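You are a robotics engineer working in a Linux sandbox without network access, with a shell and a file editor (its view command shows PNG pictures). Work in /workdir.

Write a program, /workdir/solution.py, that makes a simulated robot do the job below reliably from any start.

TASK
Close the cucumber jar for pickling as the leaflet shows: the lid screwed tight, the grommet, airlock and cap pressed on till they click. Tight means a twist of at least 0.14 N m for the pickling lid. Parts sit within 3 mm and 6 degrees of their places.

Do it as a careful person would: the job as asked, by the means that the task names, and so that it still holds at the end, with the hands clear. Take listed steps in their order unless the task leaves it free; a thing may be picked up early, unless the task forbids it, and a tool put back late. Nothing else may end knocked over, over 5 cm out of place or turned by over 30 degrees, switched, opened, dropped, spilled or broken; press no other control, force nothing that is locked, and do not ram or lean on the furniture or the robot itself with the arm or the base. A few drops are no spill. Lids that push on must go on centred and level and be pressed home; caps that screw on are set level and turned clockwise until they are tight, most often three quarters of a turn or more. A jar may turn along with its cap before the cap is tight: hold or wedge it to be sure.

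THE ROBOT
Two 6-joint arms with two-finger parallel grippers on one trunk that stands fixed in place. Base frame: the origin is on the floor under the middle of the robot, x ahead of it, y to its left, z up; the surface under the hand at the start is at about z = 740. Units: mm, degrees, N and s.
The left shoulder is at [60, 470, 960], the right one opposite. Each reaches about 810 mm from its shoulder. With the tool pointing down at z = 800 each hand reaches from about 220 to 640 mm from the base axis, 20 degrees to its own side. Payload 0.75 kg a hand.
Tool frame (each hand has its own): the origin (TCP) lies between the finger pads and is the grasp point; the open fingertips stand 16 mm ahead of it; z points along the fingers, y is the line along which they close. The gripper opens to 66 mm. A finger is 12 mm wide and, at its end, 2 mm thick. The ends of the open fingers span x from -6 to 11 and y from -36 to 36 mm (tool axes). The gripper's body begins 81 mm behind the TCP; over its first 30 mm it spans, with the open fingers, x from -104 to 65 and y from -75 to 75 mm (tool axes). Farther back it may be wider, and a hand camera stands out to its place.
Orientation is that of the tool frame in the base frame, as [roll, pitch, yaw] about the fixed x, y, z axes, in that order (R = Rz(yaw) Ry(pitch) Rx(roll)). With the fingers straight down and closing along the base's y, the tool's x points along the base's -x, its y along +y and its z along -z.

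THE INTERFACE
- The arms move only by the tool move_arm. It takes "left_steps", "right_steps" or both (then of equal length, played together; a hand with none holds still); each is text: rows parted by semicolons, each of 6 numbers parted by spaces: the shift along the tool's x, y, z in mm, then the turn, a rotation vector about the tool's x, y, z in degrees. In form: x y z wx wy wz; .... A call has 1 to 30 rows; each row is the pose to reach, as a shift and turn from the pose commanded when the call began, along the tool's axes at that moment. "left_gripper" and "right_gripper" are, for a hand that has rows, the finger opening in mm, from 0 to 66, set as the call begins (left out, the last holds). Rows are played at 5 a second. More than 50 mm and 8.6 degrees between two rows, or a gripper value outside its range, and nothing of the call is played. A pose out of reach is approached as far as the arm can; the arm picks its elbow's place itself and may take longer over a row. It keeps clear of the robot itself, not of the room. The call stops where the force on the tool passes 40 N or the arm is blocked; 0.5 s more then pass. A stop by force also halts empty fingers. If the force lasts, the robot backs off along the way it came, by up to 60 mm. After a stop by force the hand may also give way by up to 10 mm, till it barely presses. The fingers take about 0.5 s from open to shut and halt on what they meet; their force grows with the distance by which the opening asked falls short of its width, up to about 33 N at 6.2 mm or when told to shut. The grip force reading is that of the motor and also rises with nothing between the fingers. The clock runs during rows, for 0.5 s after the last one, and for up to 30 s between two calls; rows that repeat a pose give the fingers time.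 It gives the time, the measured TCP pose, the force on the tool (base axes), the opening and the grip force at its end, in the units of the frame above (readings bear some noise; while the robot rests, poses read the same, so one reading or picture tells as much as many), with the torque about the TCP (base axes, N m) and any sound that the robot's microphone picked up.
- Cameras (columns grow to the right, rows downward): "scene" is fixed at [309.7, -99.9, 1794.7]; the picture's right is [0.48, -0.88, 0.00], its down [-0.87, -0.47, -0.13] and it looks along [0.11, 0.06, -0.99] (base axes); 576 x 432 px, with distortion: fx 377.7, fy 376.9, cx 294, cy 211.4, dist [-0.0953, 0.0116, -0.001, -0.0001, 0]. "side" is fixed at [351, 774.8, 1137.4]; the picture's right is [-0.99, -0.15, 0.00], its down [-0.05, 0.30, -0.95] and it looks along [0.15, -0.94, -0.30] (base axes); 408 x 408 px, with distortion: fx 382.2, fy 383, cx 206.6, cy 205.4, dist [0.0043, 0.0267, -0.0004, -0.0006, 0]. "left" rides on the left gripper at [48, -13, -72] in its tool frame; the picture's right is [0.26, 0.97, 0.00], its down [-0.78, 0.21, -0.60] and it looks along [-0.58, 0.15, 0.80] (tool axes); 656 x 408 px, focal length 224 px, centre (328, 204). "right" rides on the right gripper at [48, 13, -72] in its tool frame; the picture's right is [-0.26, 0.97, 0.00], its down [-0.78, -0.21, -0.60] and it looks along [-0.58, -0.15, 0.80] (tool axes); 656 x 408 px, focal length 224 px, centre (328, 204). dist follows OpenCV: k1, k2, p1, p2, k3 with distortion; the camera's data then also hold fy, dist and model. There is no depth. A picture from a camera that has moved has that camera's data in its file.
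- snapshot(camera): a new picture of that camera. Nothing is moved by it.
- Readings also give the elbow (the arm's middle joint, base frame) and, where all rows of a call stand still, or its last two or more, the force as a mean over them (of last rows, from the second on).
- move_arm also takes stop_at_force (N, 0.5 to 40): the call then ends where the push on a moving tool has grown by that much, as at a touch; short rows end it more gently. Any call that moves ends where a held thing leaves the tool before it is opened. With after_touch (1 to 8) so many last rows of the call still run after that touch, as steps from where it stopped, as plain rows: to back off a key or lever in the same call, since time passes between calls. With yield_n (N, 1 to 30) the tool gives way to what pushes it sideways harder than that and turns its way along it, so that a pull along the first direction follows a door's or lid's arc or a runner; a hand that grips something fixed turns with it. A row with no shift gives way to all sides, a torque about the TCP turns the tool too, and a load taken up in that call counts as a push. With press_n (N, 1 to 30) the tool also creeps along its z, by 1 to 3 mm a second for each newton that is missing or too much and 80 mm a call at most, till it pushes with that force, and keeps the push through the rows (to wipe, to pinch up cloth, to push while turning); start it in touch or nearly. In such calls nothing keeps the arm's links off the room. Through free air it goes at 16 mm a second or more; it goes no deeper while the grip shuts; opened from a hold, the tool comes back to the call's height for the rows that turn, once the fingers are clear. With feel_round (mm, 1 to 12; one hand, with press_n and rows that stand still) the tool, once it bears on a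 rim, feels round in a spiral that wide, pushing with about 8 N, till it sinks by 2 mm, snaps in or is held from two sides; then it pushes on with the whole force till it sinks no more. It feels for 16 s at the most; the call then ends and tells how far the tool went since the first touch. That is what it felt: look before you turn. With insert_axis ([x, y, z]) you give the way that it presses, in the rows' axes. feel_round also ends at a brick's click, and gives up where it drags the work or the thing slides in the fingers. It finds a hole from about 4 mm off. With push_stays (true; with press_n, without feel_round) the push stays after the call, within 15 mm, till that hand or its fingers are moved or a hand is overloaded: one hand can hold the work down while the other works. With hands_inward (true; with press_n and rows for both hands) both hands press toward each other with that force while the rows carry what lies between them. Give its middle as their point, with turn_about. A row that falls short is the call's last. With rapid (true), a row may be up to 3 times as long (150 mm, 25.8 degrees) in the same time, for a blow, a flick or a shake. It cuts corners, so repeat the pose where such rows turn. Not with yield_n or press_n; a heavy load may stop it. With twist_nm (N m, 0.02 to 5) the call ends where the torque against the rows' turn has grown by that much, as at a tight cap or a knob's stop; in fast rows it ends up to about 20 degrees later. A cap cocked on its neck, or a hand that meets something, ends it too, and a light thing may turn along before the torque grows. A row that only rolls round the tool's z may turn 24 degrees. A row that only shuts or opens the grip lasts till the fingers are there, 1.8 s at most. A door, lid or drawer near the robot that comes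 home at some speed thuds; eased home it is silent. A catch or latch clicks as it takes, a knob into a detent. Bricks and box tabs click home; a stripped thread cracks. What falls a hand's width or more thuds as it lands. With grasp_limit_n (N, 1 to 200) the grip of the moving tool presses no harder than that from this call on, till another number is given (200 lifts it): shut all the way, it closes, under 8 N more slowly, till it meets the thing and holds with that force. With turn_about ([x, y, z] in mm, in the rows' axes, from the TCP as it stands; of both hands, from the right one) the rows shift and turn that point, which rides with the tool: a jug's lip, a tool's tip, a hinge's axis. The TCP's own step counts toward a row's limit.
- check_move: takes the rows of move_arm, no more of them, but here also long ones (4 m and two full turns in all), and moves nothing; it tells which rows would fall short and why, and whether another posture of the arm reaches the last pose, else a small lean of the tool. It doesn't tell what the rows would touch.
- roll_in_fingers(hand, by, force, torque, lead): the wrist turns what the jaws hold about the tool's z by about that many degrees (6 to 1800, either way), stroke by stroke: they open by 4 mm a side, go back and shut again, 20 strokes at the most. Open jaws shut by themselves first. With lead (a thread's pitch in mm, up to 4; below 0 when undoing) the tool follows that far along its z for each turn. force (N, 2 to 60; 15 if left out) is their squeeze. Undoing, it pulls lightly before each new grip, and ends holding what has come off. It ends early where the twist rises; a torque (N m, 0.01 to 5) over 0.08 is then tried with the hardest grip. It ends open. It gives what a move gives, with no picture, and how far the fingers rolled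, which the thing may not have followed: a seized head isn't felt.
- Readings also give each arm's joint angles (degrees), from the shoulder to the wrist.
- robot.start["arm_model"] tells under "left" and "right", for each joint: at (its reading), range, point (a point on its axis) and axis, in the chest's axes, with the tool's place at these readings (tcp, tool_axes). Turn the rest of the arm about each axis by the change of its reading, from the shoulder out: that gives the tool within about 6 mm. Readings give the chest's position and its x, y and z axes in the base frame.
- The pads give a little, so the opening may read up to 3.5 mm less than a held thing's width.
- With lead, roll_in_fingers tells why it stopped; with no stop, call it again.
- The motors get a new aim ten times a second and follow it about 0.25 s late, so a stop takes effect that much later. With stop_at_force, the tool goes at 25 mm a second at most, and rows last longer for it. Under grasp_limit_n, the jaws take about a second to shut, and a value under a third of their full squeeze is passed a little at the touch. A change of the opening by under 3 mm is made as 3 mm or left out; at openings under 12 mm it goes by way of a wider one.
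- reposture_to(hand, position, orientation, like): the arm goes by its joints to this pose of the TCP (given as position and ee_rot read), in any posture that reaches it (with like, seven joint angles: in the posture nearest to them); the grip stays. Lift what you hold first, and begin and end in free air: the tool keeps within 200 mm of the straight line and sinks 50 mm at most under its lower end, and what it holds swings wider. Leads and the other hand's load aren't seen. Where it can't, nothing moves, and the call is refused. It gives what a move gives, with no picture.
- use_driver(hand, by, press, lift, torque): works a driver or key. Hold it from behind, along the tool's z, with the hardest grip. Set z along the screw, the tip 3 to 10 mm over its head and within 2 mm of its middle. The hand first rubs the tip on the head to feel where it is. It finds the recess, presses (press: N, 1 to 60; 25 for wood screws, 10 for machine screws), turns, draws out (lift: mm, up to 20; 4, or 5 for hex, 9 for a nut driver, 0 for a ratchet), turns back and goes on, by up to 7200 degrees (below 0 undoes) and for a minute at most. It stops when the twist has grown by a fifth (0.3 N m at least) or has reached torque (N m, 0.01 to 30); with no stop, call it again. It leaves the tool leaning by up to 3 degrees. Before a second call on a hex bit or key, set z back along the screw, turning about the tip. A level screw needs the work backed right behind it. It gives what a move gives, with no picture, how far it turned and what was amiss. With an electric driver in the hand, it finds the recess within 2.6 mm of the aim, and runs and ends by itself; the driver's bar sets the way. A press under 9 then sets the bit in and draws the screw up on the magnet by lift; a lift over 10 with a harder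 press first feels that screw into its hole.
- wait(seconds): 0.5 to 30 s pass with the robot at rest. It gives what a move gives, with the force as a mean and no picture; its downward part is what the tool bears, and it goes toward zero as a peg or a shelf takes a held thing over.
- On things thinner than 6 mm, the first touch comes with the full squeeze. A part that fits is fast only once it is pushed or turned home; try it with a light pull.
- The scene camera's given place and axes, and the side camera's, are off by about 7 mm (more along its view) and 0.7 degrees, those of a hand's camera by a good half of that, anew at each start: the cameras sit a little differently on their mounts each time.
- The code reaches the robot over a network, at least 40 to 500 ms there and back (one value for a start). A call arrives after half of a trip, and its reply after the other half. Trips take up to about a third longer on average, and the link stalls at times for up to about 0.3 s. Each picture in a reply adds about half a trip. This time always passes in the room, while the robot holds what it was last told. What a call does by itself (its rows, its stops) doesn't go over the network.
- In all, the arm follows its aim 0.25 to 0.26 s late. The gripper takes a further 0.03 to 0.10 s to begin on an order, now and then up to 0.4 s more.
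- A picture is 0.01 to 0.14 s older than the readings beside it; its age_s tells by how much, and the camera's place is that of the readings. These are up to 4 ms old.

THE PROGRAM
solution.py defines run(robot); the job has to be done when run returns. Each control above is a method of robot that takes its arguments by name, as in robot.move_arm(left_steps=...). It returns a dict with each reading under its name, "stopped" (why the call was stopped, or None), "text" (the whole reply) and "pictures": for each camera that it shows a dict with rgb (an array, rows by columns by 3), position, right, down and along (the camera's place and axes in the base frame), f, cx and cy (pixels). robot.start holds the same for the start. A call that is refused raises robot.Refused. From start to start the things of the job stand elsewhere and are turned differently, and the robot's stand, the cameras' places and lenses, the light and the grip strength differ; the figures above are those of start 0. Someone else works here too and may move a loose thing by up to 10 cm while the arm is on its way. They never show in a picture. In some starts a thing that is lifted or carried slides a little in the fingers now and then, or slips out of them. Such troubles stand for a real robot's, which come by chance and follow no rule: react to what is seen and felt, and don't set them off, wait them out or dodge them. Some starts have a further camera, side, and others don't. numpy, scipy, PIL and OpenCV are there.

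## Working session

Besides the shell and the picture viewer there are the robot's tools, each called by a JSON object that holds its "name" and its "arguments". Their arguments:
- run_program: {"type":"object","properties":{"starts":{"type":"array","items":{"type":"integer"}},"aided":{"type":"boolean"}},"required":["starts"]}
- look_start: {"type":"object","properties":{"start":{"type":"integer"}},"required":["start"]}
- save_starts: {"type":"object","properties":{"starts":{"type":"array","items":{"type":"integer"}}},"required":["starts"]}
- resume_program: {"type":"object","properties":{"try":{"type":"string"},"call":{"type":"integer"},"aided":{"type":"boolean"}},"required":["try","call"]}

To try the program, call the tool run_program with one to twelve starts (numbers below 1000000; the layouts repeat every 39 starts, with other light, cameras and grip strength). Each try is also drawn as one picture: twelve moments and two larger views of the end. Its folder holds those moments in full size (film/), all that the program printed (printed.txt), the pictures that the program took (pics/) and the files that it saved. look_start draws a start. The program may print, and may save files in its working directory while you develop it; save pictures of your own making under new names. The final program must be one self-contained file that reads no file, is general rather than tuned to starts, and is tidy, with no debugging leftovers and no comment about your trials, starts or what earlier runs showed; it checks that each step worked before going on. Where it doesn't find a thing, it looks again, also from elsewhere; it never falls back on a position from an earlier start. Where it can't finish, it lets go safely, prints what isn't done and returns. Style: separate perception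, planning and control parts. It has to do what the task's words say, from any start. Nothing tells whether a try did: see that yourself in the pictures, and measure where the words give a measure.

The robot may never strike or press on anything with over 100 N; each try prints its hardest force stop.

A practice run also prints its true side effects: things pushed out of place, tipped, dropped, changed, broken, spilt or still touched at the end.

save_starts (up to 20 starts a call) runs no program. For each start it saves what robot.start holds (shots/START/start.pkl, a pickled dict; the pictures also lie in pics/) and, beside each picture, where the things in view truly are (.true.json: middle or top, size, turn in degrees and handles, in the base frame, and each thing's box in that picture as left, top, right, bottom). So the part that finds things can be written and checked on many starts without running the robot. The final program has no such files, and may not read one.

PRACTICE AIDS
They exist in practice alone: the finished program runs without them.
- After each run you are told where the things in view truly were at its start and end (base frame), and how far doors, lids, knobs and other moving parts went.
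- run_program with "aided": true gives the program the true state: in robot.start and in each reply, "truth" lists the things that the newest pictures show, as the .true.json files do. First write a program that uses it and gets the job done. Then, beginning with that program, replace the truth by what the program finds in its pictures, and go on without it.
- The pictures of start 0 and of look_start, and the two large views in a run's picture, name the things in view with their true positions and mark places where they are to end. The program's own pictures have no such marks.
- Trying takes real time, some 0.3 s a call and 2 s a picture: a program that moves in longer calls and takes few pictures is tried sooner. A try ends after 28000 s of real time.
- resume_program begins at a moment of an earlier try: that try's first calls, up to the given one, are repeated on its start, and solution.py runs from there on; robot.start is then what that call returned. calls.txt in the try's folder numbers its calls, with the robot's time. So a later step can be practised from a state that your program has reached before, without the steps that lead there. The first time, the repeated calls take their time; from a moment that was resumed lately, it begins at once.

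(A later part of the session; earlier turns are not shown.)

```bash
cd /workdir && wc -l dev/src/*.py && ls runs | tail -20
```

```text
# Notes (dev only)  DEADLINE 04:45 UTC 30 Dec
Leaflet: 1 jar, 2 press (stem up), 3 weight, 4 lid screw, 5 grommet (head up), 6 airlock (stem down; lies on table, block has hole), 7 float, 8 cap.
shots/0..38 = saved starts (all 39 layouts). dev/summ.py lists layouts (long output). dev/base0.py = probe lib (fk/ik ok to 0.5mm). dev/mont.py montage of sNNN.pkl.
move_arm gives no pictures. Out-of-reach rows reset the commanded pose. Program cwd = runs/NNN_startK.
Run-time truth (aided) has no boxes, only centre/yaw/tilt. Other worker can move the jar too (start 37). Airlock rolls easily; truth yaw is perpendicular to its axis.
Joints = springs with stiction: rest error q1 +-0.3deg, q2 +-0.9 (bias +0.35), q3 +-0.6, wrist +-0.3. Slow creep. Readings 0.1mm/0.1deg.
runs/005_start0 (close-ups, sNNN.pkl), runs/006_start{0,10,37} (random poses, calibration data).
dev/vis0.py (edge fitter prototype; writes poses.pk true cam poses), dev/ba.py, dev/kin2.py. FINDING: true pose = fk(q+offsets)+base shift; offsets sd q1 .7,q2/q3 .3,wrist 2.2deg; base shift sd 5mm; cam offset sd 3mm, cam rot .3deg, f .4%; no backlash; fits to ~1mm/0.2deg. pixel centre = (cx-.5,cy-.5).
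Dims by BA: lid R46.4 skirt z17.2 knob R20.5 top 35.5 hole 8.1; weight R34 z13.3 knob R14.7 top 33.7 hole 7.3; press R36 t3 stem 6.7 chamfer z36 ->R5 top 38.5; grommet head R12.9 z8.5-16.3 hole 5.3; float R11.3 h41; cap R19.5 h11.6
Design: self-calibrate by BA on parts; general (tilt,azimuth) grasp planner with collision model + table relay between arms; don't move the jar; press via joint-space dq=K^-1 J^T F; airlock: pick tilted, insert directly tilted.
runs/008_start0: s0-4 finger openings 66,50,34,18,0; s5-9 side views lid,weight,grommet,press,airlock; s10-19 gripper; s20-22 jar; s23 airlock. Stiffness Nm/rad ~ q1 86,q2 265,q3 120-150,q5 100 (dev/stiff.py). Plain Cartesian push gives 40-100% lateral force. Wrist singular near tilt 45 at table height (use |q4|<=90 branch).
  121 dev/src/10_geometry.py
  108 dev/src/15_parts.py
  464 dev/src/20_perception.py
  154 dev/src/25_world.py
  371 dev/src/30_planning.py
  179 dev/src/40_control.py
  302 dev/src/45_skills.py
  337 dev/src/50_job.py
 2036 total
012_start16
013_start16
014_start16
015_start16
016_start1
016_start2
017_start16
018_start16
019_start12
019_start2
019_start4
019_start9
020_start0
020_start1
020_start2
020_start3
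020_start4
020_start5
020_start6
020_start7
```

```bash
cd /workdir && cat dev/src/45_skills.py
```

```text
# Poses of the left hand for looking round: TCP, heading, tilt and sideways lean.
SURVEY = (((260, 200, 1060), 0, -5, 0), ((430, 190, 1050), 25, -12, -14),
          ((440, 300, 1040), 10, -6, 14), ((380, 400, 1050), 85, 12, 10),
          ((290, 300, 1070), 55, -15, -14))
PARKED = ((300, 540, 1110), 10, 0, 0)
STEEP = 3.0                    # the slant of a look from straight above


def posture(side, tcp, heading, tilt, lean, lift=0.0):
    s = SIDES[side]
    axes = hand_axes(s * heading, tilt) @ about(0, s * lean)
    return arm_joints(side, np.array(tcp) * [1.0, -s, 1.0] + lift * UP, axes)


def table_poses(shape, fallen=False):
    """The ways in which a part may rest on the table, at the origin."""
    if shape is AIRLOCK:
        axes = level_axes(24)[:12] + [-UP] * fallen
    elif shape in (GROMMET, FLOAT, CAP) and fallen:
        axes = [UP, -UP] + level_axes(12, lying_lean(shape)) * (shape is not CAP)
    else:
        axes = [UP]
    return [resting(shape, axis=axis) for axis in axes]


class Skills:
    """Looking, carrying and feeling, with one arm at a time while the other one is parked."""

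    def __init__(self, robot):
        self.body, self.world = Body(robot), World()
        self.planner, self.rig = Planner(self.world), self.world.rig
        self.views = {}            # the newest view of each camera
        self.working = None        # the arm that is not parked
        self.hold = None           # the stance in which a part is held

    # ---- Moving

    @property
    def arm(self):
        return self.body.arms[self.working]

    @property
    def load(self):
        """The part in the working hand, in its tool frame."""
        return self.hold.held if self.hold and self.hold.side == self.working else None

    def tool(self):
        return self.rig.tool(self.working, self.arm.q)

    def feel_load(self):
        if self.hold and self.body.arms[self.hold.side].opening < self.hold.grip.radius:
            shape, self.hold = self.hold.held.shape, None
            raise Trouble(f"the {shape.name} has slipped out of the fingers")

    def go(self, side, q, opening=None):
        """Moves an arm on a clear way to these joint angles; an empty hand takes this opening."""
        if side != self.working:
            self.park()
        self.working = side
        opening = None if self.load else opening
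        width = max(opening or 0, self.arm.opening)
        self.body.travel({side: self.planner.route(side, self.arm.q, q, width, self.load)}, opening)
        self.feel_load()

    def park(self):
        if self.working:
            self.go(self.working, posture(self.working, *PARKED))
        self.working = None

    def slide(self, stance, thing, end):
        """Moves the tool straight up or down to a height over its stance on a thing."""
        start = self.offset(stance, thing, stance.pinch)[2]
        rises = np.linspace(start, end, int(abs(end - start) / 20) + 2)[1:]
        self.body.travel({stance.side: self.planner.joints(stance, thing, rises)})
        self.feel_load()

    def back_off(self):
        """Takes the working hand up and away from whatever it is at, empty fingers opened."""
        self.body.relax(self.working)
        if not self.load and self.arm.squeeze > 1.5:
            self.body.grip(self.working, min(self.arm.opening + 12, WIDE_OPEN))
        tcp, axes = self.tool()
        for way in (UP, -axes[:, 2]):
            path = self.rig.joints(self.working, tcp + np.outer([20, 40, 60], way), axes)
            if np.isfinite(awkwardness(path)).all() and np.abs(path - self.arm.q).max() < 40:
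                self.body.travel({self.working: path})
                return

    def offset(self, stance, thing, point):
        """How far a point of the tool is from where the stance on the thing has it."""
        return -self.body.miss(stance.side, self.planner.joints(stance, thing), point)

    def step(self, stance, thing, point, height, **options):
        """One short move of a point of the tool toward a height over its place."""
        self.body.nudge(stance.side, self.planner.joints(stance, thing, height), point, **options)
        self.feel_load()
        return self.offset(stance, thing, point)

    def centre(self, stance, thing, point, height):
        for _ in range(8):
            if level_length(self.offset(stance, thing, point)) < 0.7:
                return
            self.step(stance, thing, point, height)

    def feel_down(self, stance, thing, point, lowest, gates=()):
        """Lowers a point of the tool toward its place; tells whether it came to bear on something.

        It is centred anew just over each of the heights in gates.
        """
        offset, free, patience = self.offset(stance, thing, point), self.arm.force[2], 6
        for _ in range(40):
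            height = offset[2]
            if height < lowest:
                break
            gate = max([gate for gate in gates if gate < height - 1], default=None)
            gap = height - (gate or 0)
            if gate and gap < 6 and level_length(offset) > 1 and patience:
                stride, patience = 0.4, patience - 1
            else:
                stride = np.clip(gap - 4.5, 3.5, 12)
            offset = self.step(stance, thing, point, max(height - stride, lowest - 1.5))
            stuck = height - offset[2] < 0.5 * stride
            if self.arm.force[2] > max(free, 1) + (2.5 if stuck else 6):
                return True
            if not stuck or stride < 1:
                free = max(free, self.arm.force[2])
        return False

    # ---- Looking

    def view(self, camera):
        self.views[camera] = self.rig.aim(self.body.picture(camera))
        return self.views[camera]

    def survey(self):
        """Looks round with both hands, calibrates the arms and finds what is on the table."""
        views = []
        for lift in (0.0, 50.0):
            for pose in SURVEY + (PARKED,):
                self.body.travel({side: [posture(side, *pose, lift)] for side in SIDES})
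                views += map(self.body.picture, ["scene"] if pose is PARKED else SIDES)
            if self.world.calibrate(views):
                break
        else:
            raise Trouble("too few parts are in sight to calibrate the cameras")
        self.views = {view.camera: view for view in views}
        for shape in (JAR, BLOCK) + PARTS:
            if shape not in self.world.things:
                if thing := self.world.search(table_poses(shape), views):
                    self.world.put(thing)
        self.world.leaflet = find_leaflet(self.views["scene"], self.world.others())

    def sweep(self, poses):
        """Looks for a part in one of these poses from more and more places, until it is found."""
        views = []
        sides = [side for side in SIDES if not (self.hold and self.hold.side == side)]
        for side in sorted(sides, key=lambda side: side != self.working):
            for pose in SURVEY:
                options = np.array([posture(side, *pose, lift) for lift in (0.0, 40.0, 80.0)])
                options = options[np.isfinite(awkwardness(options))]
                options = options[self.planner.clearance(side, options, WIDE_OPEN) > 25]
                if len(options):
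                    self.go(side, options[0], WIDE_OPEN)
                    views.append(self.view(side))
                if len(views) > 1 and (thing := self.world.search(poses, views)):
                    return thing
        self.park()
        if thing := self.world.search(poses, [self.view("scene")] + views):
            return thing
        raise Trouble(f"the {poses[0].shape.name} is nowhere to be seen")

    def look(self, thing, side=None, q=None, opening=None, slant=35.0):
        """A view of a thing from a hand near these joint angles, or near where it is."""
        side, q = side or self.working, self.arm.q if q is None else q
        load = self.hold.held if self.hold and self.hold.side == side else None
        width = self.body.arms[side].opening if load or not opening else opening
        self.go(side, self.planner.outlook(self.views[side], q, thing, width, load, slant), opening)
        return self.view(side)

    def look_down(self, thing):
        """A view of a thing from straight above, from a hand that is empty."""
        surcharges = {side: 3.0 * (side != self.working) for side in SIDES
                      if not (self.hold and self.hold.side == side)}
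        top = max(other.hull()[..., 2].max() for other in [thing, *self.world.others()]
                  if level_length(other.middle - thing.middle) < 60)
        side, q = self.planner.over(thing.middle * LEVEL + (top + 70) * UP, surcharges)
        return self.look(thing, side, q, WIDE_OPEN, STEEP)

    def measure(self, shape, view):
        """Finds a part on the table anew in a close view, which also refines the calibration."""
        world, known = self.world, self.world.things[shape]
        fit = world.fit(view, known, spread_of(4, 1, 0, 4 * known.lying), self.load)
        if not (fit and fit.good):
            return False
        if np.linalg.norm(fit.thing.foot - known.foot) > 3:
            world.put(fit.thing)
        world.sight(view, list(world.marks), 1.5, self.load)
        world.adjust([view])
        known = world.things[shape] if shape in world.marks else fit.thing
        fit = world.fit(view, known, spread_of(2, 0.5, 0, 2 * known.lying), self.load)
        if fit and fit.good:
            world.things[shape] = fit.thing
        return True

    def track(self, view, doubt=3.0, shape=None):
        """Finds the jar anew in a view, by its anchor or this part; tells whether it was seen."""
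        known = self.world.things[shape or self.world.anchor]
        fit = self.world.fit(view, known, spread_of(doubt, 0.7), self.load)
        if not (fit and fit.good and fit.visible > 0.4):
            return False
        hazy = known.shape is JAR and self.load
        if not hazy or level_length(fit.thing.foot - known.foot) > 4:
            self.world.move_stack(fit.thing)
        return True

    def find_jar(self):
        """Looks at the jar from above, after searching the table for it if it has been moved."""
        world = self.world
        if self.track(self.look_down(world.things[world.anchor]), 4):
            return
        shape = LID if LID in world.stack else JAR
        height = world.things[LID].foot[2] if shape is LID else TABLE_Z
        world.move_stack(self.sweep([Thing(shape, height * UP)]))
        if not self.track(self.look_down(world.things[world.anchor]), 5):
            raise Trouble("the jar does not show from above")

    def watch_load(self, view):
        """Looks at the part in hand and takes note if it has slid between the fingers."""
        tcp, axes = self.tool()
        expected, grip = self.load.carried(tcp, axes), self.hold.grip
        for doubt in (1.0, 3.0):
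            spread = np.diag([2.0 * doubt, 0.3, 2.0 * doubt, 0.5, 3.0 * doubt, 0.5])
            fit = fit_outline(view, expected, spread @ block_diag(axes.T, axes.T))
            if fit.good:
                break
        squashed = max(2 * grip.radius - self.arm.opening - 1, 0)
        slid = (np.linalg.norm(fit.thing.foot - expected.foot) > 2 + squashed
                or angle_between(fit.thing.axis, expected.axis) > 3 + squashed)
        if fit.good and slid:
            self.hold = replace(self.hold, held=fit.thing.seen_from(tcp, axes))

    # ---- Handling

    def close_on(self, stance, thing):
        grip = stance.grip
        for _ in range(5):
            offset = self.step(stance, thing, stance.pinch, 0.0, height_weight=1.5)
            if np.linalg.norm(offset / [1.5, 1.5, 1.5]) < 1:
                break
        self.body.grip(stance.side, 0, 4 if grip.force > 8 else 9, grasp_limit_n=grip.force)
        if not -7 < self.arm.opening - 2 * grip.radius < 2.5:
            raise Trouble(f"the fingers did not close on the {thing.shape.name}")

    def grasp(self, stance, thing):
        """Shuts the fingers on a part, which then counts as held and centred between them."""
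        self.close_on(stance, thing)
        held, height = thing.seen_from(*self.tool()), stance.grip.height
        axis = unit(held.axis * [1, 0, 1])
        held = Thing(thing.shape, held.at(height) * [1, 0, 1] - height * axis, axis)
        self.hold = replace(stance, held=held)
        self.world.remove(thing.shape)

    def pick(self, stance):
        """Takes a part from where it lies and lifts it."""
        shape, side, world = stance.held.shape, stance.side, self.world
        hover = self.planner.joints(stance, world.things[shape], HOVER)
        if not self.measure(shape, self.look(world.things[shape], side, hover, stance.grip.opening)):
            raise Trouble(f"the {shape.name} is not where it was")
        thing = world.things[shape]
        hover = self.planner.joints(stance, thing, HOVER)
        if np.abs(hover - self.arm.q).max() > 2:
            self.go(side, hover)
        self.slide(stance, thing, 7)
        fit = world.fit(self.view(side), thing, spread_of(1.5, 0.7, 0, 1.5 * thing.lying))
        if not (fit and fit.good):
            raise Trouble(f"the {shape.name} is not between the fingers")
        self.grasp(stance, fit.thing)
        self.slide(stance, fit.thing, HOVER)
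        self.watch_load(self.view(side))

    def let_go(self, stance, thing, rise):
        """Opens the fingers from a part that rests in this pose, and takes the hand up."""
        self.hold = None
        self.body.grip(stance.side, stance.grip.opening)
        self.world.put(thing)
        self.slide(stance, thing, rise)

    def set_down(self, rest):
        stance = self.planner.headed(self.hold, rest)
        if not np.isfinite(stance.cost):
            raise Trouble(f"the {rest.shape.name} cannot be set down there")
        self.go(stance.side, self.planner.joints(stance, rest, HOVER))
        self.slide(stance, rest, 6)
        self.feel_down(stance, rest, stance.pinch, -5.0)
        self.body.relax(stance.side)
        self.let_go(stance, rest.moved(self.offset(stance, rest, stance.pinch) * LEVEL), HOVER)

    def put_aside(self):
        """Sets the part in hand down wherever that is easiest."""
        rests = self.planner.rests(self.hold.held.shape, lying=True)
        self.set_down(min(rests, key=lambda rest: self.planner.headed(self.hold, rest).cost
                          + 50 * rest.lying))
```

```bash
cd /workdir && cat dev/src/50_job.py
```

```text
# =============================================================================================
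# The job
# =============================================================================================

@dataclass(frozen=True)
class Seat:
    """Heights of a part's underside over the table: where it enters, is let go and ends."""
    entry: float
    rest: float
    home: float
    clicks: int = 0            # how many fits have snapped in once this part is in place

    @property
    def gate(self):
        return self.entry - self.rest

    @property
    def rise(self):
        return self.gate + 22


SEATS = {PRESS: Seat(165, 122, 122), WEIGHT: Seat(165, 125.5, 125.5), LID: Seat(165, 159, 151.5),
         GROMMET: Seat(186.5, 180.5, 179, 1), AIRLOCK: Seat(196, 177, 176, 2),
         FLOAT: Seat(268, 241, 210, 2), CAP: Seat(268, 261, 260, 3)}
# Shifts of the aim for each try at an opening that a part has missed.
AIMS = np.array([[0, 0, 0], [0, 0, 0], [1.5, 0, 0], [-1.5, 0, 0], [0, 1.5, 0], [0, -1.5, 0]])
PUSHES = (9, 12, 15, 18, 21, 24, 27, 30, 33, 36, 40)
THREAD_PITCH = 6.0
TIGHT = 0.14
ATTEMPTS = 6


class Job(Skills):
    """The leaflet's steps, each one checked and, if need be, done again."""

    def goal(self, shape):
        """The pose in which a part is to be let go."""
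        things = self.world.things
        centre = things[LID if LID in self.world.stack else JAR].foot
        if shape is WEIGHT:
            stray = (things[PRESS].foot - centre) * LEVEL
            centre = centre + unit(stray) * max(level_length(stray) - 1, 0)
        return Thing(shape, centre * LEVEL + (TABLE_Z + SEATS[shape].rest) * UP)

    def on_table(self, shape):
        return shape in self.world.things and self.world.things[shape].foot[2] < TABLE_Z + 100

    def fetch(self, shape):
        """Gets a part into a hand that can put it in its place, by way of the table if need be."""
        rise = SEATS[shape].rise
        if self.hold and self.planner.headed(self.hold, self.goal(shape), rise).cost > 30:
            self.put_aside()
        for _ in range(5):
            if self.hold:
                return
            goal = self.goal(shape)
            stance, rest = self.planner.first_leg(self.world.things[shape], goal, rise)
            self.pick(stance)
            if rest is not goal:
                self.set_down(rest)
        raise Trouble(f"the {shape.name} does not get to the jar")

    def aimed(self, shape):
        """The stance for the part in hand at its goal."""
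        stance = self.planner.headed(self.hold, self.goal(shape), SEATS[shape].rise)
        if not np.isfinite(stance.cost):
            raise Trouble(f"the {shape.name} is held in a way that does not reach the jar")
        return stance

    def approach(self, shape):
        """Carries the part in hand to a little over its opening, looking at the jar on the way."""
        rise, stance = SEATS[shape].rise, self.aimed(shape)
        over = self.planner.joints(stance, self.goal(shape), rise)
        view = self.look(self.world.things[self.world.anchor], stance.side, over)
        self.watch_load(view)
        if not self.track(view):
            self.find_jar()
        stance = self.aimed(shape)
        self.go(stance.side, self.planner.joints(stance, self.goal(shape), rise))
        return stance

    def lower(self, stance, goal):
        """Lowers the part in hand toward its goal; tells whether it got there."""
        shape, foot = goal.shape, stance.held.foot
        lowest = {GROMMET: -1.0, FLOAT: 1.5}.get(shape, -5.0)
        bears = self.feel_down(stance, goal, foot, lowest, [SEATS[shape].gate])
        if bears:
            self.body.relax(stance.side)
        self.watch_load(self.view(stance.side))
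        height = self.offset(replace(stance, held=self.load), goal, self.load.foot)[2]
        if height < -3.5 and not bears and shape is not GROMMET:
            raise Trouble(f"nothing bears the {shape.name} where the jar was")
        return height < 3.5

    def insert(self, shape):
        """Puts the part in hand in its place and lets it go."""
        seat, stance = SEATS[shape], self.approach(shape)
        for aim in AIMS:
            self.slide(stance, self.goal(shape), seat.gate + 9)
            view = self.view(stance.side)
            self.watch_load(view)
            seen = [self.track(view, 1.5, each) for each in (LID, AIRLOCK)
                    if each in self.world.stack]
            if shape is FLOAT and not any(seen):
                raise Trouble("the airlock does not show under the float")
            stance, goal = replace(stance, held=self.load), self.goal(shape).moved(aim)
            if self.lower(stance, goal):
                break
        else:
            raise Trouble(f"the {shape.name} does not go in")
        if shape is AIRLOCK:
            self.shove(shape, stance.held.foot, [push for push in PUSHES if push <= 30])
        self.leave(stance, goal)

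    def leave(self, stance, goal):
        """Lets go of a part at its goal; one that has play there is centred first."""
        seat, foot = SEATS[goal.shape], stance.held.foot
        if goal.shape in (PRESS, WEIGHT, FLOAT):
            self.centre(stance, goal, foot, self.offset(stance, goal, foot)[2] + 1)
        thing = goal.moved(self.offset(stance, goal, foot) * LEVEL)
        self.world.stack.append(goal.shape)
        self.let_go(stance, thing, seat.rise + 10)
        if goal.shape is FLOAT:
            self.world.put(thing.moved((seat.home - seat.rest) * UP))

    def stray(self, shape):
        """Looks at a part in the jar from above; tells how far it is off the jar's middle."""
        world = self.world
        view = self.look(world.things[JAR], opening=WIDE_OPEN, slant=STEEP)
        for each in (shape, JAR):
            fit = world.fit(view, world.things[each], spread_of(2, 0.7))
            if fit and fit.good:
                world.put(fit.thing)
            elif each is shape:
                raise Trouble(f"the {shape.name} does not show in the jar")
        return level_length(world.things[shape].foot - world.things[JAR].foot)

    def centre_in_jar(self, shape):
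        """Takes the press or the weight again and shifts it until it is in the jar's middle."""
        for allowed in (1.4, 1.8, 2.2):
            if self.stray(shape) < allowed:
                return
            thing, seat = self.world.things[shape], SEATS[shape]
            stances = [stance.charged(3 * (stance.side != self.working))
                       for stance in self.planner.stances(thing, GRIPS[shape], seat.rise)]
            stance = stances[np.argmin(costs_of(stances))]
            self.go(stance.side, self.planner.joints(stance, thing, seat.rise), stance.grip.opening)
            self.slide(stance, thing, 7)
            self.grasp(stance, thing)
            self.world.stack.remove(shape)
            goal = Thing(shape, self.world.things[JAR].foot * LEVEL + thing.foot[2] * UP)
            self.leave(self.hold, goal)
        if self.stray(shape) > 3:
            raise Trouble(f"the {shape.name} stays off the jar's middle")

    def swing(self, stance, lid, angle, push, step, **options):
        """Turns the lid clockwise while pushing on it; tells how far it got and if it stopped."""
        angles = np.linspace(0, angle, int(np.ceil(angle / step)) + 1)[1:]
        path = self.planner.joints(replace(stance, heading=stance.heading - angles), lid,
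                                   -angles * THREAD_PITCH / 360)
        before = self.tool()[1]
        stopped = self.body.bear(stance.side, path, push, stance.pinch, **options)
        return rotvec_of(before @ self.tool()[1].T)[2], stopped

    def screw(self):
        """Screws the lid tight, stroke by stroke; the push on it keeps the jar from turning."""
        world, seat = self.world, SEATS[LID]
        stance, span = self.planner.stroke(world.things[LID], self.working)
        side, opening = stance.side, stance.grip.opening
        self.go(side, self.planner.joints(stance, world.things[LID], 22), opening)
        for _ in range(int(900 / span) + 3):
            if not self.track(self.view(side)):
                raise Trouble("the lid is not where it was")
            lid = world.things[LID]
            self.slide(stance, lid, 5)
            self.close_on(stance, lid)
            angle, stopped = self.swing(stance, lid, max(span - 12, 25), 6, 7.5, twist_nm=TIGHT)
            lid = lid.moved(-angle * THREAD_PITCH / 360 * UP)
            turned, tight = replace(stance, heading=stance.heading - angle), False
            if stopped or self.arm.torque[2] > 1.5 * TIGHT:
                angle, _ = self.swing(turned, lid, 12, 14, 3)
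                turned = replace(turned, heading=turned.heading - angle)
                tight = self.arm.torque[2] > TIGHT + 0.12
            self.body.relax(side)
            self.body.grip(side, opening)
            world.put(lid)
            if tight:
                self.slide(turned, lid, 45)
                if lid.foot[2] > TABLE_Z + seat.home + 3.5:
                    raise Trouble("the lid jams before it is down")
                return
            headings = np.linspace(turned.heading, stance.heading, int(span / 10) + 1)
            back = self.planner.joints(replace(stance, heading=headings), lid, 20)
            self.body.travel({side: [self.planner.joints(turned, lid, 8), *back]})
        raise Trouble("the lid does not get tight")

    def shove(self, shape, point, pushes):
        """Pushes straight down, harder each time, until the part is heard to snap in."""
        q = self.arm.q
        for push in pushes:
            if self.body.clicks >= SEATS[shape].clicks:
                break
            if self.body.bear(self.working, [q] * 3, push, point):
                break
        self.body.relax(self.working)

    def press_home(self, shape):
        """Presses on a part with the fingertips until it clicks."""
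        stance = self.planner.pressing(self.world.things[shape], self.working)
        over = self.planner.joints(stance, self.world.things[shape], 25)
        if stance.side != self.working:
            self.track(self.look(self.world.things[LID], stance.side, over))
        thing = self.world.things[shape]
        self.go(stance.side, self.planner.joints(stance, thing, 25), stance.grip.opening)
        self.slide(stance, thing, 8)
        if not self.feel_down(stance, thing, stance.pinch, -7.0, [1.0]):
            raise Trouble(f"the fingertips do not meet the {shape.name}")
        self.shove(shape, stance.pinch, PUSHES)
        self.slide(stance, thing, 35)
        if self.body.clicks < SEATS[shape].clicks:
            raise Trouble(f"the {shape.name} did not click")

    def inspect(self, shape):
        """Looks whether a part sits upright on the jar's axis, at about its height."""
        world, seat = self.world, SEATS[shape]
        view = self.look(world.things[shape], opening=50, slant=STEEP if shape is FLOAT else 30)
        if shape is not LID:
            self.track(view, 2)
        known = world.things[shape]
        guess = Thing(shape, world.things[LID].foot * LEVEL + known.foot[2] * UP)
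        play = {LID: 3.0, FLOAT: 1.5}.get(shape, 0.7)
        fit = world.fit(view, guess, spread_of(play, 2, 2))
        if not (fit and fit.good):
            raise Trouble(f"the {shape.name} does not show in its place")
        height = fit.thing.foot[2] - TABLE_Z
        highest = seat.home if shape is FLOAT else seat.rest
        if not seat.home - 4 < height < highest + 4 or angle_between(fit.thing.axis, UP) > 5:
            raise Trouble(f"the {shape.name} sits askew")
        if shape is LID:
            world.move_stack(Thing(LID, fit.thing.foot))
        else:
            world.put(guess)

    def fasten(self, shape):
        """Does what the leaflet asks once a part is in its place, and checks the outcome."""
        if shape in (PRESS, WEIGHT):
            self.centre_in_jar(shape)
            return
        self.inspect(shape)
        if shape is LID:
            self.screw()
        elif self.body.clicks < SEATS[shape].clicks:
            self.press_home(AIRLOCK if shape is FLOAT else shape)
        else:
            return
        self.inspect(shape)

    def locate(self, shape):
        """Finds a part that is not held: on the jar, where it last lay, or anywhere else."""
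        world, seat = self.world, SEATS[shape]
        if shape in world.stack:
            world.stack.remove(shape)
        if self.on_table(shape):
            if not self.measure(shape, self.look_down(world.things[shape])):
                world.remove(shape)
                world.put(self.sweep(table_poses(shape)))
            return
        heights = (seat.home, seat.rest, seat.entry)
        guesses = [Thing(shape, self.goal(shape).foot * LEVEL + (TABLE_Z + height) * UP)
                   for height in heights]
        world.put(guesses[-1])
        view = self.look_down(guesses[0])
        world.remove(shape)
        self.track(view)
        fits = [fit_outline(view, guess, spread_of(level, 2, lean))
                for guess, (level, lean) in product(guesses, ((1.5, 1.5), (6, 7)))]
        fit = max(fits, key=lambda fit: fit.good + fit.support)
        if not fit.good:
            world.put(self.sweep(table_poses(shape, fallen=True)))
            return
        world.put(fit.thing)
        if fit.thing.foot[2] < TABLE_Z + seat.rest + 3.5 and angle_between(fit.thing.axis, UP) < 5:
            world.stack.append(shape)

    def recover(self, shape):
        """Backs off after trouble and finds out where the jar and the part are now."""
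        if self.working:
            self.back_off()
        with suppress(Trouble):
            self.feel_load()
        if not self.on_table(shape):
            self.find_jar()
        if not self.hold:
            self.locate(shape)

    def place(self, shape):
        """One step of the leaflet, taken up again from how things are after any trouble."""
        for attempt in range(ATTEMPTS):
            try:
                if attempt:
                    self.recover(shape)
                if shape not in self.world.stack:
                    self.fetch(shape)
                    self.insert(shape)
                self.fasten(shape)
                return
            except Trouble as trouble:
                print(f"{shape.name}: {trouble}")
        raise Trouble(f"the {shape.name} is not in place after {ATTEMPTS} attempts")

    def take_stock(self):
        """Finds the jar and the parts, looking again for any that the first look has missed."""
        self.survey()
        for shape in (JAR,) + PARTS:
            if shape not in self.world.things:
                self.world.put(self.sweep(table_poses(shape)))
        with suppress(Trouble):
            self.find_jar()

    def withdraw(self):
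        """Sets down whatever is held and takes the hands clear."""
        for action in (self.back_off, self.put_aside, self.park):
            with suppress(Trouble):
                if self.working and (self.hold or action != self.put_aside):
                    action()


def run(robot):
    job, undone = Job(robot), list(PARTS)
    try:
        job.take_stock()
        while undone:
            job.place(undone[0])
            print(f"{undone.pop(0).name}: in place")
    except (Trouble, robot.Refused) as trouble:
        print(f"Stopped: {trouble}. Not done: {', '.join(shape.name for shape in undone)}.")
    job.withdraw()
```

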